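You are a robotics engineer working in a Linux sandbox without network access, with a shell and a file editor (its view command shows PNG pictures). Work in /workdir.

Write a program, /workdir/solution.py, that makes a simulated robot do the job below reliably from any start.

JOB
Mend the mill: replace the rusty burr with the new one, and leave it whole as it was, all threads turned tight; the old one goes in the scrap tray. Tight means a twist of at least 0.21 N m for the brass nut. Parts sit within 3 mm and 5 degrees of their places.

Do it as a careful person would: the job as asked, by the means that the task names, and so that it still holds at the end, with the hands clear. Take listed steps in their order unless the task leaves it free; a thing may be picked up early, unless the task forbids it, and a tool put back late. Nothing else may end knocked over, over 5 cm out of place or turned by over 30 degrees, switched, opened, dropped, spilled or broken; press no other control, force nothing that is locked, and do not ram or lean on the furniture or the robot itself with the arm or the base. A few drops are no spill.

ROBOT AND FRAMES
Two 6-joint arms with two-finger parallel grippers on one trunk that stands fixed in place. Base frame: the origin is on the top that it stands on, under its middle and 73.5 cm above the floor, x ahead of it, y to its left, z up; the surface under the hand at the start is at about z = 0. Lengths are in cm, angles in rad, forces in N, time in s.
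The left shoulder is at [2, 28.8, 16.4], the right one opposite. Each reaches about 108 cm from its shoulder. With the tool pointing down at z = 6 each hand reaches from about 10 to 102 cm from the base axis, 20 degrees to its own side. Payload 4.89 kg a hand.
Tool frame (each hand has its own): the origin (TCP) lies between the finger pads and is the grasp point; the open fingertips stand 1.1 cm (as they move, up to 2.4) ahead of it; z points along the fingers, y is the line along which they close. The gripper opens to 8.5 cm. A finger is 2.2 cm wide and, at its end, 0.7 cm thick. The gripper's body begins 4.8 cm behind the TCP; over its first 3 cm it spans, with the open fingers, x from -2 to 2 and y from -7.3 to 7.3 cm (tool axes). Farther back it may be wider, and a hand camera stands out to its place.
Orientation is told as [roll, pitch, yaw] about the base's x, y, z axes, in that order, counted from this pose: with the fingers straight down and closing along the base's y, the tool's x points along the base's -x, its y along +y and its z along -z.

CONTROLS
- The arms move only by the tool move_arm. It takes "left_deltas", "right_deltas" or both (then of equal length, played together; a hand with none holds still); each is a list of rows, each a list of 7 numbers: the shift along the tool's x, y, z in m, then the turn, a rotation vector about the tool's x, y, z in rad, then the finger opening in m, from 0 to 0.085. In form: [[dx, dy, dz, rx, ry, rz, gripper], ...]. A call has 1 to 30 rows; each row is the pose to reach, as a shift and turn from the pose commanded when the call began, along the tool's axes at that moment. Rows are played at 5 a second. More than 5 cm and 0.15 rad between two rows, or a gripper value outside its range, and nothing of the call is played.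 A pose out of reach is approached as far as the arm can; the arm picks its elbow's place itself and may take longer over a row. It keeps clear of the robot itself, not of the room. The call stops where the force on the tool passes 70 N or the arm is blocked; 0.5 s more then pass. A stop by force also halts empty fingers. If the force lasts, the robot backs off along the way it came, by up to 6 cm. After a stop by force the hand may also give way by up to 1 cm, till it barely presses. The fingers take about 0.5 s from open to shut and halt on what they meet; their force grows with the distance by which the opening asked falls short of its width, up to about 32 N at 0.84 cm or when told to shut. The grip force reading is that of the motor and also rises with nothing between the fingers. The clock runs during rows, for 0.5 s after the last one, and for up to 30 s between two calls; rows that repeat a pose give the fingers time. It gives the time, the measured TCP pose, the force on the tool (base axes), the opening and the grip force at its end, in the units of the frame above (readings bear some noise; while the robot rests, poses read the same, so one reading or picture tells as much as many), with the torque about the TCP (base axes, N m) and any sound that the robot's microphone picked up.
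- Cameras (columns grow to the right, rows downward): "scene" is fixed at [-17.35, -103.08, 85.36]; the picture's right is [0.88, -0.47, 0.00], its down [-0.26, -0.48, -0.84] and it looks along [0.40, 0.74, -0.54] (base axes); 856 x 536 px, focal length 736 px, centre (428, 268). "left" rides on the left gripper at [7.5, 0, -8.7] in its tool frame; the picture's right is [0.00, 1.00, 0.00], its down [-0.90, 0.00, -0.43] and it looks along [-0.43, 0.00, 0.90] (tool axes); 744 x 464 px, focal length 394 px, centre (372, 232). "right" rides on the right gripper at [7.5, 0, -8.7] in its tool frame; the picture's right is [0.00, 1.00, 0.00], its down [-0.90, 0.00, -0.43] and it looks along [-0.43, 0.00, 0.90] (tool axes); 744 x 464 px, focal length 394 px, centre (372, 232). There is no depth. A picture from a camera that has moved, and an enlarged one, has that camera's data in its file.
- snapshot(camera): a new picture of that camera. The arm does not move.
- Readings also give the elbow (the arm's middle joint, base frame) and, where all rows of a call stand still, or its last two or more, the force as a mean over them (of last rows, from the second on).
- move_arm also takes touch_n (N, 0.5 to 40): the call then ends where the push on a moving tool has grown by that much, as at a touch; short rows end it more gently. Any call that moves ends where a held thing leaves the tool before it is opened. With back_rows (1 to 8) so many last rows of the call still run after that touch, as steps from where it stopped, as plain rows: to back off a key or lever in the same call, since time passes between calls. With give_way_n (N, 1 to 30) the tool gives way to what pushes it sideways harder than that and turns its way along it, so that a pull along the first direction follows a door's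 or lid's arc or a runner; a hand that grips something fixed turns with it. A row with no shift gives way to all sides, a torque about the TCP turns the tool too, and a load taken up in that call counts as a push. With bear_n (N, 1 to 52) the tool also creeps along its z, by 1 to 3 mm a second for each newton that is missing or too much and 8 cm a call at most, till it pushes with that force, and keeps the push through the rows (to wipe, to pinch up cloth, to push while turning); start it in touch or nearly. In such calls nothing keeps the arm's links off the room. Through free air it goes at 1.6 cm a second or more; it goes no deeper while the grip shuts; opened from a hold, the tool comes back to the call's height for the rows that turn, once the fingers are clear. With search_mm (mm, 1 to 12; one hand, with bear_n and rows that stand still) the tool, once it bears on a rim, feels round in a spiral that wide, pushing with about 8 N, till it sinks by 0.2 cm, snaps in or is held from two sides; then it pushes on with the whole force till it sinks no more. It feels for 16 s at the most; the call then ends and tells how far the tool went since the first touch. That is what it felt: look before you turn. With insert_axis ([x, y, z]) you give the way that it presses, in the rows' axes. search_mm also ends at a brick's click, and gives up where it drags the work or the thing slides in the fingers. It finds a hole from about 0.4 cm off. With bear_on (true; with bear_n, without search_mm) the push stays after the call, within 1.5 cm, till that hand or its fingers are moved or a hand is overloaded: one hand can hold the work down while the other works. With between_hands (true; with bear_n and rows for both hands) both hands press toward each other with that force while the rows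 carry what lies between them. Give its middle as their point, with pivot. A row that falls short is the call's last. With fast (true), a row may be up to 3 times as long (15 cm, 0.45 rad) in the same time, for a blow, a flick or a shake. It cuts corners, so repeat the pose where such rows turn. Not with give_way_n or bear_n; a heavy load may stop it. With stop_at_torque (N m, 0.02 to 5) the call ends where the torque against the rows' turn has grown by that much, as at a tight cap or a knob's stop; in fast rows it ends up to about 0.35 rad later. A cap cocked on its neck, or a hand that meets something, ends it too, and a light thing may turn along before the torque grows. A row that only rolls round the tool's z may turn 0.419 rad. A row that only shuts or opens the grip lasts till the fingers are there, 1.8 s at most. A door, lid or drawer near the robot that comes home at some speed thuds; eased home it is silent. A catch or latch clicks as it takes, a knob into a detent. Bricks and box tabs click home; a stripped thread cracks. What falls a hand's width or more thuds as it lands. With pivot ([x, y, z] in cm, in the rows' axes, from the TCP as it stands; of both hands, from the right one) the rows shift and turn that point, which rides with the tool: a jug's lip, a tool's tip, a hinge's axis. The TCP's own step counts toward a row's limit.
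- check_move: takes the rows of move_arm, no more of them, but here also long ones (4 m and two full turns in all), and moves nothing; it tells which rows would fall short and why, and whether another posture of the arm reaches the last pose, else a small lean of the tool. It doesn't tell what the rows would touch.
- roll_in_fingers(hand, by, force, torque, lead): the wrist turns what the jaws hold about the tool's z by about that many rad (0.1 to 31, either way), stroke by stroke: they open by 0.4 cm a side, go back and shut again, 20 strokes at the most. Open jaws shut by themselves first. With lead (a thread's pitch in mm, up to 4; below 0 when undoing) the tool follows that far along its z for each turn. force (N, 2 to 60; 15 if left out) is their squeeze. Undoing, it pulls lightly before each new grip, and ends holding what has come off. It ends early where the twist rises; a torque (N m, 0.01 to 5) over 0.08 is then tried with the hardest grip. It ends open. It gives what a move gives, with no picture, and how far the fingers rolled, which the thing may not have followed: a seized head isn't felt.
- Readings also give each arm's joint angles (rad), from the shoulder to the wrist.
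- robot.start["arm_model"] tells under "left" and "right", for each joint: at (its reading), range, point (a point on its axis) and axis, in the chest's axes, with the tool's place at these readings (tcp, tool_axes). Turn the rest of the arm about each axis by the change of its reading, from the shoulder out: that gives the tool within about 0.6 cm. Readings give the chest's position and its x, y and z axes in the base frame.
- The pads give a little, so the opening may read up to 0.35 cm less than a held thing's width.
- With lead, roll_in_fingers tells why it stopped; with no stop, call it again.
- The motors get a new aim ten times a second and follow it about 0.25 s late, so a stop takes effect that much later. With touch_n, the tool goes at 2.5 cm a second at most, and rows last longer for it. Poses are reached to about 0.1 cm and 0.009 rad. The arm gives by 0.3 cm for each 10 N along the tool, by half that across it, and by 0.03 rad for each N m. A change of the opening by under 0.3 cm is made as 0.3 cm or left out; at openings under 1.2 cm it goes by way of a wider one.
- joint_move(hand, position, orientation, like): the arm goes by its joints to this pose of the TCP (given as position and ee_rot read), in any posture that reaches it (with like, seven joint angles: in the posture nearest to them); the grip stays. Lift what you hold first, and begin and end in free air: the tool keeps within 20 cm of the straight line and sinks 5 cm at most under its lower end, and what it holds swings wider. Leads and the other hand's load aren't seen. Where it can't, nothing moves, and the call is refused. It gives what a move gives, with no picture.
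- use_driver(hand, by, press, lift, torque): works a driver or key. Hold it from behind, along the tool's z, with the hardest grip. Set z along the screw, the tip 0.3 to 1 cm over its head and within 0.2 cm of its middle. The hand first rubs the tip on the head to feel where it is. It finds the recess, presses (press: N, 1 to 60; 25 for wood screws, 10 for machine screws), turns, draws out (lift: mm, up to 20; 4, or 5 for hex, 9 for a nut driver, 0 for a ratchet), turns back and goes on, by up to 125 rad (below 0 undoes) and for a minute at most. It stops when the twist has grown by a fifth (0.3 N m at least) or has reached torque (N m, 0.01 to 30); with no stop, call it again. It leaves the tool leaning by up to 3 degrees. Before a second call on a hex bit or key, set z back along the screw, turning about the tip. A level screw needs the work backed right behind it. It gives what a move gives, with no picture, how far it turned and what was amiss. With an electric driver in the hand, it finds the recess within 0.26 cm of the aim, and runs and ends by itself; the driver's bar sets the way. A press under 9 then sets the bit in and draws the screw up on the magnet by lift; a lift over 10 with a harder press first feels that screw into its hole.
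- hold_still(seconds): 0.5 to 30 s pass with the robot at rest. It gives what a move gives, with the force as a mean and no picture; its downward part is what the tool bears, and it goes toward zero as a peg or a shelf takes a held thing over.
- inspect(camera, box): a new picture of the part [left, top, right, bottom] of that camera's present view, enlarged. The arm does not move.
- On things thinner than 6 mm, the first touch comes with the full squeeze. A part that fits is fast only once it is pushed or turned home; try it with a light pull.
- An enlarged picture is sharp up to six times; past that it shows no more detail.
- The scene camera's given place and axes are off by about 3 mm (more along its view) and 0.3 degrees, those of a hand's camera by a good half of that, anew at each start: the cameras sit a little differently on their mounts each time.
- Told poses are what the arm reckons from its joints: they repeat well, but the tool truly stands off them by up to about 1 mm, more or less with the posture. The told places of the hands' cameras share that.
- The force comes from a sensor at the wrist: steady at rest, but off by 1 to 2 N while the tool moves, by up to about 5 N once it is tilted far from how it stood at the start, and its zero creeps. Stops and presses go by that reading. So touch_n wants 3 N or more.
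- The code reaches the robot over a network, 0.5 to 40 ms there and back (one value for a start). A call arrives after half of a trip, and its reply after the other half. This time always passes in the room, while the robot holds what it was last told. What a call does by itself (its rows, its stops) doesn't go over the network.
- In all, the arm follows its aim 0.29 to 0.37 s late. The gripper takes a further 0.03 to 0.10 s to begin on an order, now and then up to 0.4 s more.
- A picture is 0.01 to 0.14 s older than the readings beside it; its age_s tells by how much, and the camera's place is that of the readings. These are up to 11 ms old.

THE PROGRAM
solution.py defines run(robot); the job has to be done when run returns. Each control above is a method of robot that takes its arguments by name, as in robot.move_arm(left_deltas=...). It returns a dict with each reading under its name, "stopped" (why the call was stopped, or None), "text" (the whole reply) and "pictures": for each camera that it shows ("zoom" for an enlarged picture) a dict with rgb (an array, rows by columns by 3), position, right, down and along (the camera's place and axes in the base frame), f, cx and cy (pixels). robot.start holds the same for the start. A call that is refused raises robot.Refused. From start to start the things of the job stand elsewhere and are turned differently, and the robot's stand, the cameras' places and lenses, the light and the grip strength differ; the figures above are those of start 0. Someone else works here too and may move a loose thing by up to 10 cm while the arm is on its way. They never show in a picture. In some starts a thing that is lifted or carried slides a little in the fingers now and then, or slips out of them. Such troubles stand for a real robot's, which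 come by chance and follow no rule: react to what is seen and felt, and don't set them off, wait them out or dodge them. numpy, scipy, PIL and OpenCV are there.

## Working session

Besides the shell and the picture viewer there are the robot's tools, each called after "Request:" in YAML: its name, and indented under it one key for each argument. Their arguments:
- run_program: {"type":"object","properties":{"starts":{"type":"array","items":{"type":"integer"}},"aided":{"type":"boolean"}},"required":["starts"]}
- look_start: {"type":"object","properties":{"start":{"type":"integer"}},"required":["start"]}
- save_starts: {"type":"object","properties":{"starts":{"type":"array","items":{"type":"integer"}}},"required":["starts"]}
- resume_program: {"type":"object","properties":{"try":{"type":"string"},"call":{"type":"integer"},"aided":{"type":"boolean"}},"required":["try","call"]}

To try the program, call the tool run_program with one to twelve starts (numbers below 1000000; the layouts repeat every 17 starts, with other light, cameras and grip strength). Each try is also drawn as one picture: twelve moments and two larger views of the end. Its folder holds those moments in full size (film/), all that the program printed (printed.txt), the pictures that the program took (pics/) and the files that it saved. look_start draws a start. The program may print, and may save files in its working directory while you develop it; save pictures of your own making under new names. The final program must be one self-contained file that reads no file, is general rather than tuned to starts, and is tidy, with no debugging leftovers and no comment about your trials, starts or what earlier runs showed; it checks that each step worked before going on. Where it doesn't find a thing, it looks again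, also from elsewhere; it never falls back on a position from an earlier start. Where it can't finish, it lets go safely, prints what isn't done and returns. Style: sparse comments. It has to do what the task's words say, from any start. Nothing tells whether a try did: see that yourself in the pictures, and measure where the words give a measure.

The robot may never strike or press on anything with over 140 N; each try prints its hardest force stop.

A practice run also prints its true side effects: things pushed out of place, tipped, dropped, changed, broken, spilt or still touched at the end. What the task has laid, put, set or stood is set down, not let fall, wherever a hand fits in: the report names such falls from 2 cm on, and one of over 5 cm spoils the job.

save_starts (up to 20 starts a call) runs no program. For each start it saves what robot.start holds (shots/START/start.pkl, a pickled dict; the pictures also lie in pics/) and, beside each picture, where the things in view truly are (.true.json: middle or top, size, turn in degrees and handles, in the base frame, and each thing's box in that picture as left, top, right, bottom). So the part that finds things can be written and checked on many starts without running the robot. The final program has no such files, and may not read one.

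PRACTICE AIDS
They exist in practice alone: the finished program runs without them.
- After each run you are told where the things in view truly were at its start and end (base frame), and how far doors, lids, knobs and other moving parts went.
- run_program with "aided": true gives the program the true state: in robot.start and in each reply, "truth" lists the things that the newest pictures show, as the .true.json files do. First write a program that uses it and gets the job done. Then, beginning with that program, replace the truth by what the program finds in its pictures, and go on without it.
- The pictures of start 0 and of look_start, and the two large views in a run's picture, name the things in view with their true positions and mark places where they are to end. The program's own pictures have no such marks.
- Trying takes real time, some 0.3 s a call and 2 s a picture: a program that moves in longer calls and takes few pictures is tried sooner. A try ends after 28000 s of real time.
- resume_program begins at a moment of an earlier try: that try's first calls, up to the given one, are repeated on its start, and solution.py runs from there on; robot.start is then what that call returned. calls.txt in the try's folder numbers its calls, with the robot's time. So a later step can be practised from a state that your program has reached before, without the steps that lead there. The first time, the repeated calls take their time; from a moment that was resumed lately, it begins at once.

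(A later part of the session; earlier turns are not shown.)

```bash
cd /workdir; sed -n 1,400p src/d_job.py
```

```text
# ---------------------------------------------------------------- grips

class Grip:
    """The hand's pose in a part's frame. Only a plain grip will do for fitting the part."""

    def __init__(self, pose, width, play=1.9, cost=0.0, plain=True):
        self.pose, self.width, self.cost, self.plain = pose, width, cost, plain
        self.opening = min(width + play, OPEN)


class Faces:
    """Two opposite faces, that far apart along each frame's y, from low to high along its z."""

    def __init__(self, frames, width, low, high):
        self.frames, self.width, self.low, self.high = frames, width, low, high

    def grips(self):
        reach, length = finger_reach(self.width), self.high - self.low
        contact = np.linspace(self.low, self.high, 12)[:, None] * UP
        for pitch, x, depth in grid(steps(2.6, 0.26), steps(0.9, 0.45), np.arange(0, 2, 0.3)):
            hand = upright(contact.mean(0), pitch=pitch) @ Pose((x, 0, reach - depth))
            across, _, along = hand.inverse(contact).T
            bite = length * np.mean((np.abs(across) < 1) & (along > -reach))
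            if bite >= min(0.9, 0.6 * length):
                cost = abs(x) - 2 * min(bite, 1.5) - depth
                yield from (Grip(frame @ hand, self.width, 1.2, cost, False) for frame in self.frames)


def round_about(count, x=0.0, y=0.0):
    return [upright((x, 0, 0), k * 2 * PI / count) @ Pose((0, y, 0)) for k in range(count)]


def both_ways(frames):
    return [frame.spun(a) for frame in frames for a in (0, PI)]


class Part(Body):
    """Heights are of its foot on the mill: at its seat, and where it has to find its way in."""

    def __init__(self, name, shape, colour, seat_z, entry_z, plain, faces):
        super().__init__(name, shape, colour)
        self.seat_z, self.entry_z, self.faces = seat_z, entry_z, faces
        frames, height = plain
        self.grips = [Grip(frame.raised(height), faces[0].width) for frame in frames]
        self.seat_yaw = self.rise = 0.0

    def best_rest(self, grip):
        """How the part is best laid down from this grip: a cost, and the direction in it that points up."""
        ups = np.vstack(self.shape.rests)
        ranks = np.repeat(np.arange(len(self.shape.rests)), [len(rest) for rest in self.shape.rests])
        tilts = np.arccos(np.clip(ups @ grip.pose.R[:, 2], -1, 1))
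        hand, own = grip.pose(hand_bulk(round(grip.opening, 1), 4.0)) @ ups.T, self.shape.bulk[::3] @ ups.T
        costs = 10 * ranks + 3 * tilts ** 2 + 60 * (tilts > MAX_TILT) + 40 * np.maximum(own.min(0) - hand.min(0), 0)
        return costs.min(), ups[costs.argmin()]


def burr(name, colour):
    return Part(name, BURR, colour, PLATE_Z, SHOULDER_Z, (round_about(8), 8.3), [Faces(round_about(24), 2.98, 3.6, 6.6)])


def upper_parts():
    arm = both_ways([Pose((4.2, 0, 0))])
    return [
        Part("hopper", HOPPER, COPPER, PLATE_Z, 9.95, (both_ways(round_about(2, y=5.33)), 8.33),
             [Faces(both_ways(round_about(16, y=5.33)), 0.57, 5.9, 7.4), Faces(round_about(2), 7.45, 0.2, 2.6)]),
        Part("crank", CRANK, GREEN, 16.95, 18.3, (arm, 2.5),
             [Faces(arm, 1.58, 0.1, 0.8), Faces(round_about(16, x=9.8), 2.76, 2.4, 3.9)]),
        Part("spacer", SPACER, STEEL, 18.35, STUD_Z, (round_about(8), 2.52), [Faces(round_about(24), 2.85, 0, 0.9)]),
        Part("brass nut", NUT, BRASS, 19.3, STUD_Z, (round_about(8), 2.5), [Faces(round_about(24), 3.08, 0, 1.7)])]


# ---------------------------------------------------------------- the job

SURVEYS = [[upright((33, y, 46), 0, 0.3) for y in (-24, -7, 8)],
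           [upright((38, 4, 44), 1.3, 0.3), upright((34, -14, 46), -1.3, 0.3), upright((42, -8, 46), 0, 0.1)]]
PECKS = np.vstack([np.zeros(3), 0.09 * directions(PI / 2, 5), 0.18 * directions(PI / 2, 7)])
HELD = (0.5, 0.1, 0.5, 0.03, 0.15, 0.05)
NUT_LEAD, NUT_TORQUE, STROKE = 0.125 / (2 * PI), 0.33, 5.4
GOOD_FIT, CLEAR, MAX_TILT, MAX_TRIES = 0.45, 3.0, 1.05, 8


class Job:
    def __init__(self, robot):
        self.robot, self.hand = robot, Hand(robot)
        self.base, self.tray = Body("mill", BASE, GREEN), Body("scrap tray", TRAY, RED)
        self.old_burr, self.new_burr = burr("rusty burr", RUST), burr("new burr", STEEL)
        self.hopper, self.crank, self.spacer, self.nut = upper = upper_parts()
        self.stack, self.wanted = [self.old_burr, *upper], [self.new_burr, *upper]
        self.bodies = [self.base, self.tray, self.new_burr, *self.stack]
        self.held = self.grip = self.grasp = self.room = None
        self.sure = self.calibrated = self.scrapped = self.tight = False
        self.tries, self.chance = 0, np.random.default_rng(0)

    # ---- where things are

    def around(self, *left_out):
        if self.held:
            self.held.pose = self.hand.pose @ self.grasp
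        return [body for body in self.bodies if body.pose and body not in left_out]

    def seat(self, part):
        return upright(self.base.pose.p * (1, 1, 0) + (part.seat_z + part.rise) * UP, self.base.pose.yaw + part.seat_yaw)

    def seats(self, part):
        return [self.seat(part).spun(a) for a in np.arange(0, 2 * PI - 0.01, max(part.shape.period, PI / 4))]

    def place_mill(self, pose):
        self.base.pose = pose
        for part in self.stack:
            part.pose = self.seat(part)

    def on_shaft(self, part):
        return apart(part.pose.p, self.base.pose.p) < 2.2

    def on_mill(self, part):
        return apart(part.pose(part.shape.bulk), self.base.pose.p).min() < 7.5

    def is_seated(self, part):
        seat, period = self.seat(part), part.shape.period
        return (apart(part.pose.p, seat.p) < 0.35 and part.pose.tilt < 0.08
                and abs(part.pose.p[2] - part.seat_z) < (1.1 if part is self.nut else 0.3)
                and (period < 1 or abs(wrap(part.pose.yaw - seat.yaw, period)) < 0.075))

    def lose(self, body):
        if body in self.stack:
            self.stack.remove(body)
        for lost in [body] + self.stack * (body is self.base):
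            lost.lose()
        return Mishap(f"the {body.name} is not where it was")

    def settle(self, body, pose):
        """Notes where the body was found."""
        if body is self.base:
            if body.last_seen:
                pose = pose.spun(PI / 2 * round(wrap(body.last_seen.yaw - pose.yaw) / (PI / 2)))
            return self.place_mill(pose)
        if body in (self.spacer, self.nut) and pose.tilt > PI / 2:
            pose = pose.turned(PI * pose.R[:, 0], pose(body.shape.middle))
        body.pose = pose
        if body is not self.tray and self.is_seated(body):
            body.rise = max(0.0, pose.p[2] - body.seat_z) * (body is self.nut)
            self.stack.append(body)

    # ---- looking

    def overview(self, poses):
        views = []
        for pose in poses:
            self.hand.go(from_state(self.hand.aim).at_height(pose.p[2]), pose, pace=4.0)
            views.append(self.hand.look())
        return views

    def look_round(self, point, height, points=None, yaws=None):
        hand, views, middle = self.hand, [], arm_yaw(point)
        hand.opening = hand.opening if self.held else OPEN
        self.room.furnish(self.around(self.held))
        turns = np.sort(wrap(yaws - middle)) if yaws is not None else np.array([-2.0, 0, 2.0])
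        for yaw in middle + turns[::1 if hand.aim[5] < middle else -1]:
            poses = [upright(point + height * UP - back * heading(yaw + a), yaw + a)
                     for back in (5, 0, 10) for a in (0, 0.4, -0.4)]
            poses = [pose.at_height(self.room.clear_height(pose, self.bulk(), CLEAR)) for pose in poses]
            pose = next((pose for pose in poses if wrist_turn(pose) < WRIST_RANGE and hand.reaches(pose)), None)
            if pose:
                self.travel(pose)
                views.append(hand.look(points))
        return views

    def survey(self):
        views = []
        for poses in SURVEYS:
            views += self.overview(poses)
            for body in [body for body in (self.base, self.tray, self.new_burr) if not body.pose]:
                others = self.around(body)
                for guess in distinct(views, body, scan(views, body, [UP], busy_tiles(views), others), others, 3):
                    share, pose = match(views, body, spins(body.shape, guess.at_height(0), 0.2), 0.8, 0.2, others)
                    if share > 0.3 and not body.pose:
                        self.settle(body, pose)
                if body is self.base and body.pose:
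                    turns = spins(CRANK, self.crank.pose, 0.4)
                    _, pose = match(views, self.crank, turns, 0.4, 0.2, self.around(self.crank))
                    self.crank.pose, self.crank.seat_yaw = pose, pose.yaw - body.pose.yaw
            if all(body.pose for body in self.bodies):
                self.room = Room(views, self.around())
                return
        raise Mishap("not found: " + ", ".join(body.name for body in self.bodies if not body.pose))

    def calibrate(self):
        """Views from all round the mill give its pose, its pins' line and the camera's true mount."""
        views = self.look_round(self.base.pose.p, 29, yaws=self.base.pose.yaw + np.arange(4) * PI / 2)
        if len(views) < 3:
            raise Mishap("the mill cannot be seen from enough sides")
        bodies = base, hopper, crank, nut = self.base, self.hopper, self.crank, self.nut
        for reaches in ((0.5, 0.3, 0.15), (0.15, 0.08, 0.05, 0.04)):
            items = [(body.shape, body.pose, RESTING if body is base else SEATED) for body in bodies]
            shares, poses = zip(*fit(views, items, self.around(*bodies), reaches, calibrate=True))
            base.pose, hopper.pose, crank.pose, nut.pose = poses
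            ears = [upright(hopper.pose.p, base.pose.yaw + a) for a in (0, PI / 2)]
            _, hopper.pose = match(views, hopper, ears, 0.2, 0.1, self.around(hopper), SEATED)
            _, nut.pose = match(views, nut, spins(NUT, nut.pose, 0.05), 0.2, 0.07, self.around(nut))
        if min(shares[:3]) < 0.35:
            self.hand.mount_error[:], self.room = 0, None
            raise self.lose(base)
        pose = base.pose.spun(PI / 2 * round(wrap(hopper.pose.yaw - base.pose.yaw) / (PI / 2)))
        for part in (self.old_burr, self.new_burr, crank, self.spacer):
            part.seat_yaw = crank.pose.yaw - pose.yaw
        self.place_mill(pose)
        self.calibrated = True

    def guesses(self, views, body):
        """Likely poses of a lost body, from where it was last seen outward."""
        shape, others, last = body.shape, self.around(body), body.last_seen(body.shape.middle)
        tiles, found = sorted(busy_tiles(views), key=lambda tile: apart(tile, last)), []
        if isinstance(body, Part) and apart(last, self.base.pose.p) < 9:
            heights = np.arange(body.seat_z, STUD_Z, 0.3) - self.seat(body).p[2]
            found = search(views, shape, spins(shape, self.seat(body), 0.4), grid(steps(0.4, 0.2), steps(0.4, 0.2), heights),
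                           0.4, others, rough=shape.round)
        for batch in (tiles[:8], tiles[8:20], tiles[20:]):
            found = sorted(found + scan(views, body, resting_ups(shape), batch, others), key=lambda item: -item[0])
            yield from distinct(views, body, found, others, 2)
            found = []

    def confirm(self, body, guess):
        """Looks at the guess from close by. Returns the body's pose, or None."""
        shape, others = body.shape, self.around(body)
        body.pose = guess
        middle = body.middle
        try:
            views = self.look_round(middle, 11 + shape.extent, middle + (shape.extent + 1.5) * directions(PI / 2, 8))
        finally:
            body.pose = None
        if len(views) < 2:
            return None
        options = []
        if isinstance(body, Part):
            options.append(refine(views, body, guess, others))
            if options[0][0] < 0.65:
                found = scan(views, body, leaning_ups(shape), [middle], others, reach=2.8)
                options += [refine(views, body, pose, others) for _, pose in found[:3]]
            guess = max(options, key=lambda item: item[0])[1]
        if guess.tilt < 0.15 and (guess.p[2] < 0.25 or not options):
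            share, pose = match(views, body, spins(shape, upright(guess.p * (1, 1, 0), guess.yaw), 0.15), 0.8, 0.1, others)
            options.append((share * 1.15, pose))
        share, pose = max(options, key=lambda item: item[0])
        return pose if share > GOOD_FIT else None

    def find(self, body):
        last = body.last_seen(body.shape.middle) * (1, 1, 0)
        for poses in (None, *SURVEYS):
            views = self.overview(poses) if poses else self.look_round(last, 33)
            for guess in self.guesses(views, body) if views else ():
                pose = self.confirm(body, guess)
                if pose:
                    return self.settle(body, pose)
        raise Unfinished(f"the {body.name} cannot be found")

    def check_mill(self):
        base = self.base
        view = self.hand.look(base.pose(BASE.edges[:, :3]))
        share, pose = match([view], base, [base.pose], 0.8, 0.1, self.around(base))
        if share < GOOD_FIT - 0.05:
            raise self.lose(base)
        if apart(pose.p, base.pose.p) < 0.2:
            pose = upright((pose.p + base.pose.p) / 2, base.pose.yaw + wrap(pose.yaw - base.pose.yaw) / 2)
        self.place_mill(pose)

    def check_resting(self, body):
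        """Makes sure that the body is where it is thought to be, and notes its exact pose."""
        seated, shape = body in self.stack, body.shape
        if seated:
            self.check_mill()
        view = self.hand.look(body.middle + 1.2 * (body.pose(shape.bulk) - body.middle))
        turns = steps(min(shape.period / 2, 1.2 / shape.radius), 0.15 / shape.radius)
        share, body.pose = match([view], body, [body.pose.spun(a) for a in turns], 1.0, 0.12, self.around(body))
        if share < GOOD_FIT or seated and not self.is_seated(body):
            raise self.lose(body)

    def check_grasp(self):
        """Measures how the held part sits in the fingers. Returns whether it sits well enough to be fitted."""
        part, hand = self.held, self.hand
        if hand.width < self.grip.width / 2:
            raise Mishap(f"the {part.name} has left the fingers")
        view = hand.look((hand.pose @ self.grasp)(part.shape.bulk))
        view.hand = Pose()
        found, pads = [], Pose((0, 0, 0.5 - finger_reach(hand.width)))
        for slide, swing, step in ((0.25, 0.05, 0.08), (1.6, 0.6, 0.16)):
            lever = np.linalg.norm((pads.inverse @ self.grasp)(part.shape.bulk), axis=1).max()
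            guesses = [pads @ upright(pitch=a) @ pads.inverse @ self.grasp for a in steps(swing, min(0.1, 2 * step / lever))]
            shifts = grid(steps(slide, step), steps(0.15, step), steps(slide, step))
            pose = search([view], part.shape, guesses, shifts, step, rough=part is self.nut)[0][1]
            guesses = [pose.spun(a) for a in steps(0.2, 0.05)] if part is self.nut else [pose]
            pose = search([view], part.shape, guesses, grid(*[steps(0.15, 0.05)] * 3), 0.05)[0][1]
            found += fit([view], [(part.shape, pose, HELD)])
            if found[0][0] > 0.65:
                break
        share, pose = max(found, key=lambda item: item[0])
        self.sure = share > 0.5 and abs(hand.width - self.grip.width) < 0.4
        if self.sure:
            self.grasp = pose
        return self.sure and self.grip.plain and self.grasp.tilt < 0.3

    # ---- getting about

    def bulk(self, opening=None):
        points = hand_bulk(round(opening or max(self.hand.width, self.hand.opening), 1))
        return np.vstack([points, self.grasp(self.held.shape.bulk[::3])]) if self.held else points

    def travel(self, goal):
        """Over whatever is in the way, and no higher than that takes."""
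        hand, bulk = self.hand, self.bulk()
        margin = CLEAR + 3 * bool(self.held and not self.sure)
        self.room.furnish(self.around(self.held))
        low = min(hand.aim[2], goal.p[2])
        start = to_state(from_state(hand.aim).at_height(low))
        way = np.vstack([start, between(start, to_state(goal.at_height(low)), 1.5)])
        needed = np.array([self.room.clear_height(from_state(state), bulk, margin) for state in way])
        needed[[0, -1]] = np.maximum(needed[[0, -1]], [hand.aim[2], goal.p[2]])
        heights = (needed - 2 * apart(way[:, None, :3], way[:, :3])).max(1)
        way[:, 2] = np.minimum(np.maximum.accumulate(heights), np.maximum.accumulate(heights[::-1])[::-1])
        corners = np.r_[True, np.abs(np.diff(way[:, 2], 2)) > 1e-3, True]
        hand.go(*map(from_state, way[corners]), goal, pace=3.4)

    def best_pose(self, poses, costs, bulk_of, allowed=lambda i: True):
        """The index of the hand pose within reach that best trades its cost against clearance, or None."""
        costs = costs + 2 * (self.tries - 1) * self.chance.random(len(poses))
        queue, missed = sorted((cost, False, i) for i, cost in enumerate(costs)), []
        while queue and len(missed) < 30:
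            cost, judged, i = heapq.heappop(queue)
            pose = poses[i]
            if not judged:
                if wrist_turn(pose) < WRIST_RANGE and allowed(i):
                    cost += 0.3 * wrist_turn(pose) + 3 * max(4 - self.room.clearance(pose, bulk_of(i)), 0)
                    heapq.heappush(queue, (cost, True, i))
            elif not any(apart(pose.p, other.p) < 3 and np.abs(pose.R - other.R).max() < 0.25 for other in missed):
                if self.hand.reaches(pose.at_height(max(pose.p[2] + 8, self.hand.aim[2])), pose.backed(9), pose):
                    return i
                missed.append(pose)

    # ---- taking and leaving parts

    def choose_grip(self, part):
        seated, others = part in self.stack, self.around(part)
        self.room.furnish(self.around(part, *(self.stack + [self.base]) * self.on_shaft(part)))

        def cost(grip):
            pose = part.pose @ grip.pose
            if not grip.plain:
                return grip.cost + 3 * pose.tilt ** 2 + part.best_rest(grip)[0]
            return min(0.5 * abs(to_state(seat @ grip.pose)[5] - to_state(pose)[5])
                       + 20 * (wrist_turn(seat @ grip.pose) > WRIST_RANGE) for seat in self.seats(part))

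        def fits(grip):
            pose = part.pose @ grip.pose
            return seated or not (collides(pose(hand_bulk(grip.opening, 0.4)), others + [part] * (not grip.plain)) or
                                  not grip.plain and collides(pose(hand_bulk(grip.width + 0.4, 0.4)), [part]))

        for family in (part.grips, (grip for faces in part.faces for grip in faces.grips())):
            grips = [grip for grip in family if (part.pose @ grip.pose).tilt < MAX_TILT]
            choice = self.best_pose([part.pose @ grip.pose for grip in grips], np.array([cost(grip) for grip in grips]),
                                    lambda i: hand_bulk(grips[i].opening), lambda i: fits(grips[i]))
            if choice is not None:
                return grips[choice]
        raise Mishap(f"the {part.name} cannot be taken hold of")

    def standoff(self, part, hand):
        return max(3.0, max(part.top, STUD_Z * self.on_shaft(part)) + 3.5 - hand.p[2])

    def approach(self, part):
        """Brings the open fingers round the part."""
        hand, self.grip = self.hand, self.choose_grip(part)
        goal, hand.opening = part.pose @ self.grip.pose, self.grip.opening
        standoff = self.standoff(part, goal)
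        self.travel(goal.backed(standoff + 3.5))
        self.check_resting(part)
        goal = part.pose @ self.grip.pose
        hand.align(goal.backed(standoff), 0.1)
        if hand.feel(-standoff * goal.R[:, 2]) and np.linalg.norm(hand.pose.p - goal.p) > 0.35:
            raise self.lose(part)

    def pinch(self, part):
        self.hand.grip(0)
        if abs(self.hand.width - self.grip.width) > 0.4:
            raise self.lose(part)

    def lift(self):
        hand, part = self.hand, self.held
        self.around()
        if self.on_shaft(part):
            shift = max(0.1, STUD_Z + 3 - part.pose(part.shape.bulk)[:, 2].min()) * UP
        else:
            shift = 3 * hand.pose.R[:, 2] / hand.pose.R[2, 2]
        start = hand.aim[2]
        if hand.feel(shift, push=18, pace=1.0):
            hand.descend(start, 10)
            self.held = None
            raise self.lose(part)

    def take(self, part):
        """Returns whether the part then sits well enough to be fitted."""
```

```bash
cd /workdir; sed -n '401,$p' src/d_job.py; cat dev/harness.py dev/build.sh dev/log.sh
```

```text
        self.approach(part)
        if part is self.nut and part in self.stack:
            self.unscrew()
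        else:
            self.pinch(part)
        self.held, self.grasp, part.rise = part, self.grip.pose.inverse, 0.0
        self.stack = [other for other in self.stack if other is not part]
        self.lift()
        return self.check_grasp()

    def release(self, part, pose):
        hand, part.pose, self.held = self.hand, pose, None
        hand.grip(self.grip.opening)
        hand.go(from_state(hand.aim).backed(self.standoff(part, hand.pose) + 3.5), pace=2.0, rest=2)

    def set_down(self, target):
        part, hand = self.held, self.hand
        self.travel(target.raised(2.0 if self.sure else 4.0) @ self.grasp.inverse)
        self.check_grasp()
        goal = target @ self.grasp.inverse
        if self.sure:
            hand.go(goal.raised(1.2), rest=0)
        if not hand.descend(goal.p[2] - (0.7 if self.sure else 3)) or self.sure and hand.state[2] > goal.p[2] + 0.8:
            self.room.avoid(target(part.shape.bulk))
            raise Mishap(f"the {part.name} did not come down where it should")
        self.release(part, target)
        if target.tilt > 0.01 or not self.sure:
            raise self.lose(part)
        self.check_resting(part)

    def lay_aside(self, part):
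        """Sets the held part down on bare table near the mill, upright if the grip allows, off the burrs' ways."""
        self.room.furnish(self.around(part) + [Body("scrap", BURR, RUST, self.tray.pose)])
        level = Pose(R=standing(part.best_rest(Grip(self.grasp.inverse, self.grip.width, 1.2))[1]))
        level = level.raised(-level(part.shape.fine)[:, 2].min()).shifted(level(part.shape.middle) * (-1, -1, 0))
        places = grid(np.arange(18, 54, 2), np.arange(-34, 30, 2), [0])
        places = places[places[:, 1] < 0.6 * places[:, 0]]
        ways = np.vstack([np.linspace(self.base.pose.p, body.pose.p, 12) for body in (self.tray, self.new_burr) if body.pose])
        place_costs = (0.15 * apart(places, self.base.pose.p) + 0.1 * apart(places, part.middle)
                       + 0.3 * np.maximum(part.shape.radius + 4 - apart(places[:, None], ways).min(1), 0))
        spots, costs = [], []
        for yaw in part.pose.yaw + np.arange(8) * PI / 4:
            spot = upright(yaw=yaw) @ level
            free = self.room.bare_margins(spot(part.shape.bulk[::5]) + places[:, None]) > 3
            spots += [spot.shifted(place) for place in places[free]]
            costs += list(place_costs[free] + 0.6 * abs(to_state(spot.shifted(part.middle) @ self.grasp.inverse)[5] - self.hand.aim[5]))
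        bulk = self.bulk(self.grip.opening)
        choice = self.best_pose([spot @ self.grasp.inverse for spot in spots], np.array(costs), lambda i: bulk)
        if choice is None:
            raise Mishap(f"there is no room for the {part.name}")
        self.set_down(spots[choice])

    def best_place(self, places, bias=0.0):
        """The index of the place for the held part that takes the least turn of the wrist."""
        poses, bulk = [place @ self.grasp.inverse for place in places], self.bulk(self.grip.opening)
        yaws = np.array([to_state(pose)[5] for pose in poses])
        choice = self.best_pose(poses, 0.6 * np.abs(yaws - self.hand.aim[5]) - bias * yaws, lambda i: bulk)
        if choice is None:
            raise Mishap(f"the place for the {self.held.name} is out of reach")
        return choice

    def scrap(self, part):
        if not self.take(part):
            return
        self.room.furnish(self.around(part, self.tray))
        places = [upright(self.tray.pose.p + 0.4 * UP, part.pose.yaw + k * PI / 4) for k in range(8)]
        place = places[self.best_place(places)]
        self.travel(place.raised(5.5) @ self.grasp.inverse)
        self.check_resting(self.tray)
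        self.set_down(upright(self.tray.pose.p + 0.4 * UP, place.yaw))
        self.scrapped = True

    def mount(self, part):
        hand = self.hand
        if not self.take(part):
            return
        self.room.furnish(self.around(part, self.base, *self.stack))
        choice = self.best_place(self.seats(part), bias=1.5 * (part is self.nut))

        def goal(z):
            return self.seats(part)[choice].at_height(z) @ self.grasp.inverse

        def foot():
            return (hand.pose @ self.grasp).p[2]

        self.travel(goal(STUD_Z + 3))
        self.check_mill()
        if not self.check_grasp():
            raise Mishap(f"the {part.name} has shifted in the fingers")
        if part.entry_z < STUD_Z:
            hand.align(goal(STUD_Z + 1), 0.1)
            if hand.descend(goal(part.entry_z + 0.6).p[2]):
                raise Mishap(f"the {part.name} met something")
        for peck in PECKS:
            hand.align(goal(part.entry_z + 0.6).shifted(peck))
            hand.descend(goal(part.seat_z - 0.5).p[2], 6)
            if foot() < part.entry_z - 0.3:
                break
            hand.feel(0.6 * UP, push=10)
        if part is self.new_burr and foot() > part.seat_z + 0.2:
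            hand.descend(goal(part.seat_z - 0.5).p[2], 16)
        if foot() > part.seat_z + (1.1 if part is self.nut else 0.3):
            raise Mishap(f"the {part.name} does not go home")
        self.stack.append(part)
        if part is self.nut:
            part.rise = foot() - part.seat_z
            self.drive_nut()
        self.release(part, self.seat(part))
        self.check_resting(part)
        if part is self.new_burr:
            self.crank.seat_yaw = part.seat_yaw + wrap(part.pose.yaw - self.seat(part).yaw, PI / 2)

    # ---- the nut

    def regrip_nut(self, yaw):
        hand = self.hand
        hand.grip(self.grip.opening)
        hand.spin(yaw)
        hand.align(upright(self.seat(self.nut).p + self.grip.pose.p, yaw), 0.07)
        self.pinch(self.nut)

    def unscrew(self):
        """Turns the nut by strokes until a light pull lifts it."""
        hand, middle = self.hand, arm_yaw(self.base.pose.p)
        for _ in range(11):
            self.regrip_nut(middle - STROKE / 2)
            hand.go(from_state(hand.aim).raised(0.2), rest=0)
            start = hand.aim[5]
            hand.spin(middle + STROKE / 2, stop_at_torque=0.3 if self.nut.rise else 1.0)
            self.nut.rise = min(self.nut.rise + NUT_LEAD * (hand.aim[5] - start), 0.9)
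            if not hand.feel(0.8 * UP, pace=0.15):
                return
        raise Mishap("the nut does not come off")

    def drive_nut(self):
        """One stroke. Returns whether the nut came tight."""
        hand, start, last = self.hand, self.hand.aim[5], arm_yaw(self.base.pose.p) - STROKE / 2
        hand.go(from_state(hand.aim).raised(-0.08), rest=0)
        twist = 0.0
        while hand.aim[5] > last + 0.01 and twist < NUT_TORQUE:
            stopped = hand.spin(max(last, hand.aim[5] - STROKE / 2), pace=0.1, stop_at_torque=0.12)
            for _ in range(10 * (stopped or hand.reading["right_torque"][2] > 0.12)):
                twist = hand.twist()
                if twist >= NUT_TORQUE or hand.aim[5] < last - 0.15:
                    break
                hand.spin(hand.aim[5] - np.clip(0.8 * (NUT_TORQUE - twist), 0.05, 0.12))
        self.nut.rise = max(0.0, self.nut.rise - NUT_LEAD * (start - hand.aim[5]))
        return twist >= NUT_TORQUE

    def tighten(self, nut):
        self.approach(nut)
        for _ in range(10):
            self.regrip_nut(arm_yaw(self.base.pose.p) + STROKE / 2)
            if self.drive_nut():
                break
        else:
            raise Mishap("the nut does not come tight")
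        self.release(nut, self.seat(nut))
        if nut.rise > 0.3:
            return self.take(nut)
        self.check_resting(nut)
        self.tight = True

    # ---- the order of work

    def next_step(self):
        loose = [body for body in self.bodies if isinstance(body, Part) and body not in self.stack]
        coming = self.wanted[len(self.stack):][:1] if self.stack == self.wanted[:len(self.stack)] else None
        lost = [body for body in self.bodies if not body.pose]
        if not self.room:
            return self.survey,
        if not self.calibrated:
            return self.calibrate,
        if lost:
            return self.find, lost[0]
        if self.held:
            return self.lay_aside, self.held
        strays = [part for part in loose if self.on_mill(part) and [part] != coming]
        if strays or coming is None:
            part = (strays or self.stack)[-1]
            return self.scrap if part is self.old_burr else self.take, part
        if not self.scrapped:
            return self.scrap, self.old_burr
        if coming:
            return self.mount, coming[0]
        if not self.tight:
            return self.tighten, self.nut

    def recover(self):
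        """Frees the hand after a mishap."""
        hand = self.hand
        hand.call("hold_still", seconds=1.0)
        self.around()
        if self.held and (self.held in self.stack or hand.width < self.grip.width / 2):
            self.lose(self.held)
            self.held = None
        if self.held:
            self.lift()
        else:
            hand.grip(max(hand.opening, hand.width + 1.2))
            if hand.aim[2] < 27:
                hand.feel(6 * hand.pose.R[:, 2], push=15, pace=1.0)
        if not all(body.pose for body in self.bodies):
            hand.go(from_state(hand.aim).at_height(max(hand.aim[2], 33 if self.held else 28)))

    def work(self):
        park_left(self.robot)
        tries, shaken = {}, False
        while True:
            try:
                if shaken:
                    shaken = False
                    self.recover()
                step = self.next_step()
                if not step:
                    return
                self.tries = tries[step] = tries.get(step, 0) + 1
                if self.tries > MAX_TRIES:
                    raise Unfinished("a step keeps failing")
                step[0](*step[1:])
            except Mishap:
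                shaken = True


def run(robot):
    Job(robot).work()

# ================= dev harness
import time as _time, pickle as _pickle, traceback as _tb, os as _os
exec_draw=1
def overlay(view, bodies, others=(), size=(595,371), text=''):
    im=np.clip(view.rgb,0,255).astype(np.uint8).copy()
    for shape,pose in bodies:
        pts,n=view.outline(shape,pose,list(others)+[(s.solids,p) for s,p in bodies if p is not pose])
        if not len(pts): continue
        px=view.project(pose(pts)); sc=view.scale(pose(shape.middle)); off=view.edge_offsets(px,n,max(2.5,.04*sc))
        good=np.abs(np.nan_to_num(off,nan=99))<2*np.hypot(.6,.015*sc)
        for q,g in zip(px,good): cv2.circle(im,(int(round(q[0]*8)),int(round(q[1]*8))),14 if sc>20 else 7,(0,255,0) if g else (255,0,255),-1,cv2.LINE_AA,3)
    im=cv2.resize(im,size,interpolation=cv2.INTER_AREA)
    cv2.putText(im,text,(3,14),cv2.FONT_HERSHEY_SIMPLEX,.45,(255,255,0),1,cv2.LINE_AA)
    return im
def sheet(ims,path,cols=3):
    ims=list(ims)
    while len(ims)%cols: ims.append(ims[0]*0)
    cv2.imwrite(path,np.vstack([np.hstack(ims[i:i+cols]) for i in range(0,len(ims),cols)])[...,::-1])
_TRUE={}; _IMS=[]; _N=[0]; _J=[None]; _DEPTH=[0]
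_NAMES={'mill':'mill base','hopper':'mill hopper','crank':'mill crank'}
def _f(v,n=2): return '['+' '.join('%.*f'%(n,x) for x in v)+']'
_LOG=open('log.txt','w',buffering=1)
def _log(*a): print('%4d'%_N[0],' '*_DEPTH[0],*a,file=_LOG)
class _Robot:
    def __init__(s,r): s._r=r; s.start=r.start; s.Refused=r.Refused
    def __getattr__(s,n):
        def call(**kw):
            o=getattr(s._r,n)(**kw); _N[0]+=1
            if o.get('truth'):
                _TRUE.clear(); _TRUE.update({t['name']:t for t in o['truth']})
            snd=[l for l in o['text'].split('\n') if any(w in l for w in ('sound','heard','microphone','out of reach'))]
            if n=='roll_in_fingers' or 'search_mm' in kw or 'bear_n' in kw:
                _log(n,{k:v for k,v in kw.items() if 'delt' not in k},' | '.join(l for l in o['text'].split('\n') if not any(x in l for x in ('chest','elbow','joint','left_'))).replace('right_',''))
            elif n=='check_move':
                if 'fall short' in o['text']: _log('check',len(kw['right_deltas']),o['text'][27:200])
            elif 'torque grew' in (o.get('stopped') or ''): _log('torque stop',o['right_torque'])
            elif o.get('stopped') or snd:
                _log('stop:',(o.get('stopped') or '')[:90].replace('the force on the tool changed by as much as was asked','TOUCH'),snd or '',o.get('right_position'),'F',o.get('right_contact_force'),'w',o.get('right_gripper_width'))
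            return o
        return call
def _truth(name):
    t=_TRUE.get(_NAMES.get(name,name))
    return 'TRUE %s y%s t%s z%s'%(t['centre'][:2],t['yaw'],t['tilt'],t['foot_top_z'][0]) if t else ''
_fit=fit
_FITS=[]
def fit(views,items,others=(),*a,**k):
    r=_fit(views,items,others,*a,**k); _FITS.append((views,items,[(o.shape.solids,o.pose) for o in others],r)); del _FITS[:-12]; return r
def _show(name,hand=None,pick=-1):
    views,items,others,r=_FITS[pick]
    q,p=r[0]; w=hand@p if hand else p
    _log('%s q%.2f %s y%.1f t%.1f'%(name,q,_f(w(items[0][0].middle) if w.tilt>.2 else w.p),np.degrees(w.yaw),np.degrees(w.tilt)),('grasp %s rpy%s'%(_f(p.p),_f(Rotation.from_matrix(p.R).as_euler('xyz',degrees=True),1)) if hand else ''),_truth(name),'#%d'%len(_IMS))
    _IMS.append(overlay(views[-1],[(it[0],x[1]) for it,x in zip(items,r)],others,(446,278),'#%d %s %.2f'%(len(_IMS),name,q)))
def _wrap(cls,name,before=None,after=None,always=False):
    if not hasattr(cls,name): return
    f=getattr(cls,name)
    def g(self,*a,**k):
        if before: before(self,*a,**k)
        if always: _FITS.clear()
        try: r=f(self,*a,**k)
        except Exception as e:
            if always and _FITS and not getattr(e,'_seen',0):
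                try: after(self,None,*a,**k)
                except Exception: pass
            if not getattr(e,'_seen',0): _log('!!',name,type(e).__name__,e); e._seen=1
            raise
        if after: after(self,r,*a,**k)
        return r
    setattr(cls,name,g)
def _head(name): return lambda j,*a,**k:_log('==',name,*[getattr(x,'name','') for x in a],'t=%.0f'%j.hand.reading['time'],'try %d'%j.tries if j.tries>1 else '')
for _n in ('survey','calibrate','take','lay_aside','scrap','mount','tighten','recover','find','finish'): _wrap(Job,_n,_head(_n))
_wrap(Job,'check_mill',after=lambda j,r,*a,**k:_show('mill'),always=True)
_wrap(Job,'check_resting',after=lambda j,r,b,**k:_show(b.name),always=True)
def _best(): return int(np.argmax([f[3][0][0] for f in _FITS]))
_wrap(Job,'check_grasp',after=lambda j,r,**k:_show(j.held.name,j.hand.pose,_best()),always=True)
def _plain(v): return dict(rgb=v.rgb.astype(np.uint8),f=v.f,cx=v.centre[0]+.5,cy=v.centre[1]+.5,p=v.hand.p,R=v.hand.R,w=v.opening,err=v.mount_error.copy())
_vi=View.__init__
def _vinit(v,picture,hand,opening,e): _vi(v,picture,hand,opening,e); v.opening=opening
View.__init__=_vinit
_LAST=[None]
def _lr(j,r,*a,**k): _LAST[0]=r
_wrap(Job,'look_round',after=_lr)
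def _dump(j,kind,views,body,**more):
    P=lambda p:p and (p.p,p.R)
    _pickle.dump(dict(views=[_plain(v) for v in views],name=body.name,last=P(body.last_seen),bodies={b.name:P(b.pose) for b in j.bodies},stack=[b.name for b in j.stack],seat_yaw={b.name:b.seat_yaw for b in j.bodies[2:]},truth=_TRUE.get(_NAMES.get(body.name,body.name)),**more),open('%s_%d.pkl'%(kind,_N[0]),'wb'))
_wrap(Job,'guesses',before=lambda j,views,b:_dump(j,'wide',views,b))
def _cf(j,r,b,g):
    _log('guess',_f(g(b.shape.middle),1),'t%.0f'%np.degrees(g.tilt),'->','ok' if r else 'no','cpu %.0f'%_time.process_time())
    _dump(j,'close',_LAST[0],b,guess=(g.p,g.R))
    if _FITS: _show(b.name,None,_best() if not r else next(i for i,f in enumerate(_FITS) if f[3][0][1] is r))
_wrap(Job,'confirm',after=_cf,always=True)
_wrap(Job,'choose_grip',after=lambda j,g,b:g.plain or _log('spare grip',_f(g.pose.p),'w',g.width,'tilt in part %.0f world %.0f'%(np.degrees(g.pose.tilt),np.degrees((b.pose@g.pose).tilt)),'rest',b.best_rest(g)))
_wrap(Job,'calibrate',after=lambda j,r:_log('mount',_f(j.hand.mount_error[:3],3),_f(j.hand.mount_error[3:]*1e3,1),_f([x[0] for x in [f for f in _FITS if len(f[3])>1][-1][3]]),_f(j.base.pose.p),'yaw %.1f crank %.1f'%(np.degrees(j.base.pose.yaw),np.degrees(j.crank.pose.yaw)),_truth('mill')))
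_wrap(Hand,'align',after=lambda h,r,p,*a:_log('align miss mm',_f((h.state-to_state(p))[:3]*10,1),'mrad',_f((h.state-to_state(p))[3:]*1e3,0)))
_wrap(Hand,'grip',after=lambda h,r,o:o==0 and _log('grip w',h.width,'F',h.force))
_wrap(Hand,'twist',after=lambda h,r:_log('twist %.3f yaw %.3f'%(r,h.state[5]),h.reading['right_position'],'rise %.2f'%_J[0].nut.rise,(h.call('inspect',camera='right',box=[300,200,444,290]) and _truth('brass nut')) if _TRUE else ''))
for _n in ('set_down','approach','lift','travel','unscrew','pinch','best_place','work'): _wrap(Job,_n)
_ns=Job.next_step
def _next(j):
    r,hr=j.robot,j.hand.robot; j.robot=j.hand.robot=None
    rd=j.hand.reading; j.hand.reading={k:v for k,v in rd.items() if k.startswith(('right_','time'))}
    import io
    class Pk(_pickle.Pickler):
        def persistent_id(s,o):
            for n in ('BASE','BURR','HOPPER','CRANK','SPACER','NUT','TRAY'):
                if o is globals()[n]: return n
            if isinstance(o,type) and globals().get(o.__name__) is o: return o.__name__
    try:
        d=j.room and j.room.distance
        if j.room: j.room.distance=None
        with open('state_%d.pk'%_N[0],'wb') as f: Pk(f).dump(j.__dict__)
    except Exception as e: _log('nopickle',e)
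    if j.room: j.room.distance=d
    j.robot,j.hand.robot,j.hand.reading=r,hr,rd
    return _ns(j)
Job.next_step=_next
RESUME=None
_init=Job.__init__
def _i(j,r):
    _J[0]=j
    if not RESUME: return _init(j,r)
    class Un(_pickle.Unpickler):
        def persistent_load(s,n): return globals()[n]
    r.start['pictures']=r._r.snapshot(camera='right')['pictures']; _init(j,r)
    j.__dict__.update(Un(open('/workdir/runs/%s/state_%d.pk'%RESUME,'rb')).load()); j.robot=j.hand.robot=r; _N[0]=RESUME[1]+1
    globals()['park_left']=lambda r:None
Job.__init__=_i
_run=run
def run(robot):
    t=_time.time()
    try: _run(_Robot(robot))
    except Exception: _log('CRASH',_tb.format_exc()[-900:].replace('\n',' / '))
    j=_J[0]
    _log('end; tight %s t=%.0f real %.0f s, cpu %.0f s'%(j.tight,j.hand.reading['time'],_time.time()-t,_time.process_time()))
    for k in range(0,len(_IMS),16): sheet(_IMS[k:k+16],'fits%d.jpg'%(k//16),4)
#!/bin/bash
# usage: build.sh [extra files]; the harness sends its log to log.txt
cd /workdir; cat src/a_vision.py src/b_hand.py src/c_room.py src/d_job.py "$@" > solution.py; python3 -m py_compile solution.py
#!/bin/bash
# log.sh RUN [grep -v pattern]
grep -v -e '^  File' -e '^    ' -e '~~^' /workdir/runs/$1/log.txt | grep -v -e "${2:-zzzz}" > /dev/null
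grep -E '^ *[0-9]+ ' /workdir/runs/$1/log.txt | grep -v -E "${2:-zzzz}" | sed -e 's/stopped in row [0-9]* (right hand): //; s/, / /g; s/np.float64//g; s/the force on the tool changed by as much as was.*F/TOUCH F/; s/  */ /g' | cut -c1-${3:-170}
```

```bash
cd /workdir; dev/build.sh dev/harness.py
```

```text
(no output)
```

Request:
run_program:
  starts: [0,3,12,22]
  aided: true

```text
start 0: the program ran to its end; ended at 29 s after 19 calls; force stops 0; side effects: none; picture: runs/022_start0/film.png
truly, at the start (base frame, cm): mill base middle [26.7, 7.1, 10.3], turned -138.0 degrees; new burr middle [41.5, -14.7, 4.9], turned 68.0 degrees; mill hopper middle [26.7, 7.1, 12.2], turned -138.0 degrees; mill crank middle [23.1, 3.9, 18.9], turned -138.0 degrees; spacer middle [26.7, 7.1, 18.8], turned -138.0 degrees; brass nut middle [26.7, 7.1, 20.1], turned -138.0 degrees; rusty burr middle [26.7, 7.1, 13.4], turned -138.0 degrees; mill scrap top [35.6, -28.1, 0.4], turned -105.0 degrees; leaflet middle [61.5, 6.7, 13.3], turned -94.0 degrees
truly, at the end (base frame, cm): mill base middle [26.7, 7.1, 10.3], turned -138.0 degrees; new burr middle [41.5, -14.7, 4.9], turned 68.0 degrees; mill hopper middle [26.7, 7.1, 12.2], turned -138.0 degrees; mill crank middle [23.1, 3.9, 18.9], turned -138.0 degrees; spacer middle [26.7, 7.1, 18.8], turned -138.0 degrees; brass nut middle [26.7, 7.1, 20.1], turned -138.0 degrees; rusty burr middle [26.7, 7.1, 13.4], turned -138.0 degrees; mill scrap top [35.6, -28.1, 0.4], turned -105.0 degrees; leaflet middle [61.5, 6.7, 13.3], turned -94.0 degrees

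start 3: the program ran to its end; ended at 28 s after 19 calls; force stops 0; side effects: none; picture: runs/022_start3/film.png
truly, at the start (base frame, cm): mill base middle [38.5, 16.4, 10.3], turned -66.0 degrees; new burr middle [23.2, -0.8, 4.9], turned -173.0 degrees; mill hopper middle [38.5, 16.4, 12.2], turned -66.0 degrees; mill crank middle [40.5, 12.0, 18.9], turned -66.0 degrees; spacer middle [38.5, 16.4, 18.8], turned -66.0 degrees; brass nut middle [38.5, 16.4, 20.1], turned -66.0 degrees; rusty burr middle [38.5, 16.4, 13.4], turned -66.0 degrees; mill scrap top [42.6, -13.2, 0.4], turned -89.0 degrees; scrap tray middle [42.6, -13.2, 1.4], turned -89.0 degrees
truly, at the end (base frame, cm): mill base middle [38.5, 16.4, 10.3], turned -66.0 degrees; new burr middle [23.2, -0.8, 4.9], turned -173.0 degrees; mill hopper middle [38.5, 16.4, 12.2], turned -66.0 degrees; mill crank middle [40.5, 12.0, 18.9], turned -66.0 degrees; spacer middle [38.5, 16.4, 18.8], turned -66.0 degrees; brass nut middle [38.5, 16.4, 20.1], turned -66.0 degrees; rusty burr middle [38.5, 16.4, 13.4], turned -66.0 degrees; mill scrap top [42.6, -13.2, 0.4], turned -89.0 degrees; leaflet middle [65.8, 8.1, 13.3], turned -92.0 degrees; scrap tray middle [42.6, -13.2, 1.4], turned -89.0 degrees

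start 12: the program ran to its end; ended at 101 s after 63 calls; force stops 0; side effects: none; picture: runs/022_start12/film.png
truly, at the start (base frame, cm): mill base middle [38.3, -1.7, 10.3], turned -85.0 degrees; new burr middle [39.0, 21.0, 4.9], turned -50.0 degrees; mill hopper middle [38.4, -1.7, 12.2], turned -85.0 degrees; mill crank middle [38.8, -6.4, 18.9], turned -85.0 degrees; spacer middle [38.4, -1.7, 18.8], turned -85.0 degrees; brass nut middle [38.4, -1.7, 20.1], turned -85.0 degrees; rusty burr middle [38.4, -1.7, 13.4], turned -85.0 degrees; mill scrap top [49.8, -23.3, 0.4], turned -52.0 degrees; scrap tray middle [49.8, -23.3, 1.4], turned -52.0 degrees; leaflet middle [63.8, 12.7, 13.3], turned -94.0 degrees
truly, at the end (base frame, cm): mill base middle [38.3, -1.7, 10.3], turned -85.0 degrees; new burr middle [39.0, 21.0, 4.9], turned -50.0 degrees; mill hopper middle [38.4, -1.7, 12.2], turned -85.0 degrees; mill crank middle [38.8, -6.4, 18.9], turned -85.0 degrees; spacer middle [38.4, -1.7, 18.8], turned -85.0 degrees; brass nut middle [38.4, -1.7, 20.1], turned -85.0 degrees; rusty burr middle [38.4, -1.7, 13.4], turned -85.0 degrees; mill scrap top [49.8, -23.3, 0.4], turned -52.0 degrees; leaflet middle [63.8, 12.7, 13.3], turned -94.0 degrees; scrap tray middle [49.8, -23.3, 1.4], turned -52.0 degrees

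start 22: the program ran to its end; ended at 29 s after 19 calls; force stops 0; side effects: none; picture: runs/022_start22/film.png
truly, at the start (base frame, cm): mill base middle [24.8, 7.6, 10.3], turned -143.0 degrees; new burr middle [46.9, 7.1, 4.9], turned 46.0 degrees; mill hopper middle [24.8, 7.6, 12.2], turned -143.0 degrees; mill crank middle [21.0, 4.7, 18.9], turned -143.0 degrees; spacer middle [24.8, 7.6, 18.8], turned -143.0 degrees; brass nut middle [24.8, 7.6, 20.1], turned -143.0 degrees; rusty burr middle [24.8, 7.6, 13.4], turned -143.0 degrees; mill scrap top [36.1, -24.2, 0.4], turned -77.0 degrees; scrap tray middle [36.1, -24.2, 1.4], turned -77.0 degrees; leaflet middle [64.1, 4.8, 13.3], turned -94.0 degrees
truly, at the end (base frame, cm): mill base middle [24.8, 7.6, 10.3], turned -143.0 degrees; new burr middle [46.9, 7.1, 4.9], turned 46.0 degrees; mill hopper middle [24.8, 7.6, 12.2], turned -143.0 degrees; mill crank middle [21.0, 4.7, 18.9], turned -143.0 degrees; spacer middle [24.8, 7.6, 18.8], turned -143.0 degrees; brass nut middle [24.8, 7.6, 20.1], turned -143.0 degrees; rusty burr middle [24.8, 7.6, 13.4], turned -143.0 degrees; mill scrap top [36.1, -24.2, 0.4], turned -77.0 degrees; leaflet middle [64.1, 4.8, 13.3], turned -94.0 degrees; scrap tray middle [36.1, -24.2, 1.4], turned -77.0 degrees
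```

```bash
cd /workdir; dev/log.sh 022_start0 zzz 1100; dev/log.sh 022_start12 zzz 900
```

```text
 1 == survey t=0 
 7 == calibrate t=9 
 19 mount [0.245 -0.207 -0.005] [-0.8 2.2 -0.2] [0.86 0.92 0.72 0.84] [26.53 7.08 0.00] yaw 42.0 crank -137.1 TRUE [26.7 7.1] y-138.0 t0 z0.0
 19 == take brass nut t=29 
 19 !! choose_grip TypeError can't multiply sequence by non-int of type 'numpy.bool'
 19 CRASH File "solution.py" line 1462 in work / step[0](*step[1:]) / ~~~~~~~^^^^^^^^^^^ / File "solution.py" line 1528 in g / try: r=f(self,*a,**k) / ~^^^^^^^^^^^^^ / File "solution.py" line 1243 in take / self.approach(part) / ~~~~~~~~~~~~~^^^^^^ / File "solution.py" line 1528 in g / try: r=f(self,*a,**k) / ~^^^^^^^^^^^^^ / File "solution.py" line 1213 in approach / hand self.grip = self.hand self.choose_grip(part) / ~~~~~~~~~~~~~~~~^^^^^^ / File "solution.py" line 1528 in g / try: r=f(self,*a,**k) / ~^^^^^^^^^^^^^ / File "solution.py" line 1186 in choose_grip / self.room.furnish(self.around(part *(self.stack + [self.base]) * self.on_shaft(part))) / ~~~~~~~~~~~~~~~~~~~~~~~~~~~^~~~~~~~~~~~~~~~~~~~~ / TypeError: can't multiply sequence by non-int of type 'numpy.bool' / 
 19 end; tight False t=29 real 48 s cpu 9 s
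 1 == survey t=0 
 7 == calibrate t=10 
 19 !! calibrate Mishap the mill is not where it was
 19 == recover t=31 
 22 == survey t=36 try 2
 29 == calibrate t=48 try 2
 41 !! calibrate Mishap the mill is not where it was
 41 == recover t=66 try 2
 44 == survey t=71 try 3
 51 == calibrate t=83 try 3
 63 mount [0.075 -0.043 -0.404] [2.9 -2.5 -0.3] [0.35 0.42 0.48 0.27] [38.05 -0.64 0.00] yaw 94.9 crank -85.7 TRUE [38.3 -1.7] y-85.0 t0 z0.0
 63 == take brass nut t=101 
 63 !! choose_grip TypeError can't multiply sequence by non-int of type 'numpy.bool'
 63 CRASH File "solution.py" line 1462 in work / step[0](*step[1:]) / ~~~~~~~^^^^^^^^^^^ / File "solution.py" line 1528 in g / try: r=f(self,*a,**k) / ~^^^^^^^^^^^^^ / File "solution.py" line 1243 in take / self.approach(part) / ~~~~~~~~~~~~~^^^^^^ / File "solution.py" line 1528 in g / try: r=f(self,*a,**k) / ~^^^^^^^^^^^^^ / File "solution.py" line 1213 in approach / hand self.grip = self.hand self.choose_grip(part) / ~~~~~~~~~~~~~~~~^^^^^^ / File "solution.py" line 1528 in g / try: r=f(self,*a,**k) / ~^^^^^^^^^^^^^ / File "solution.py" line 1186 in choose_grip / self.room.furnish(self.around(part *(self.stack + [self.base]) * self.on_shaft(part))) / ~~~~~~~~~~~~~~~~~~~~~~~~~~~^~~~~~~~~~~~~~~~~~~~~ / TypeError: can't multiply sequence by non-int of type 'numpy.bool' / 
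 63 end; tight False t=101 real 142 s cpu 19 s
```

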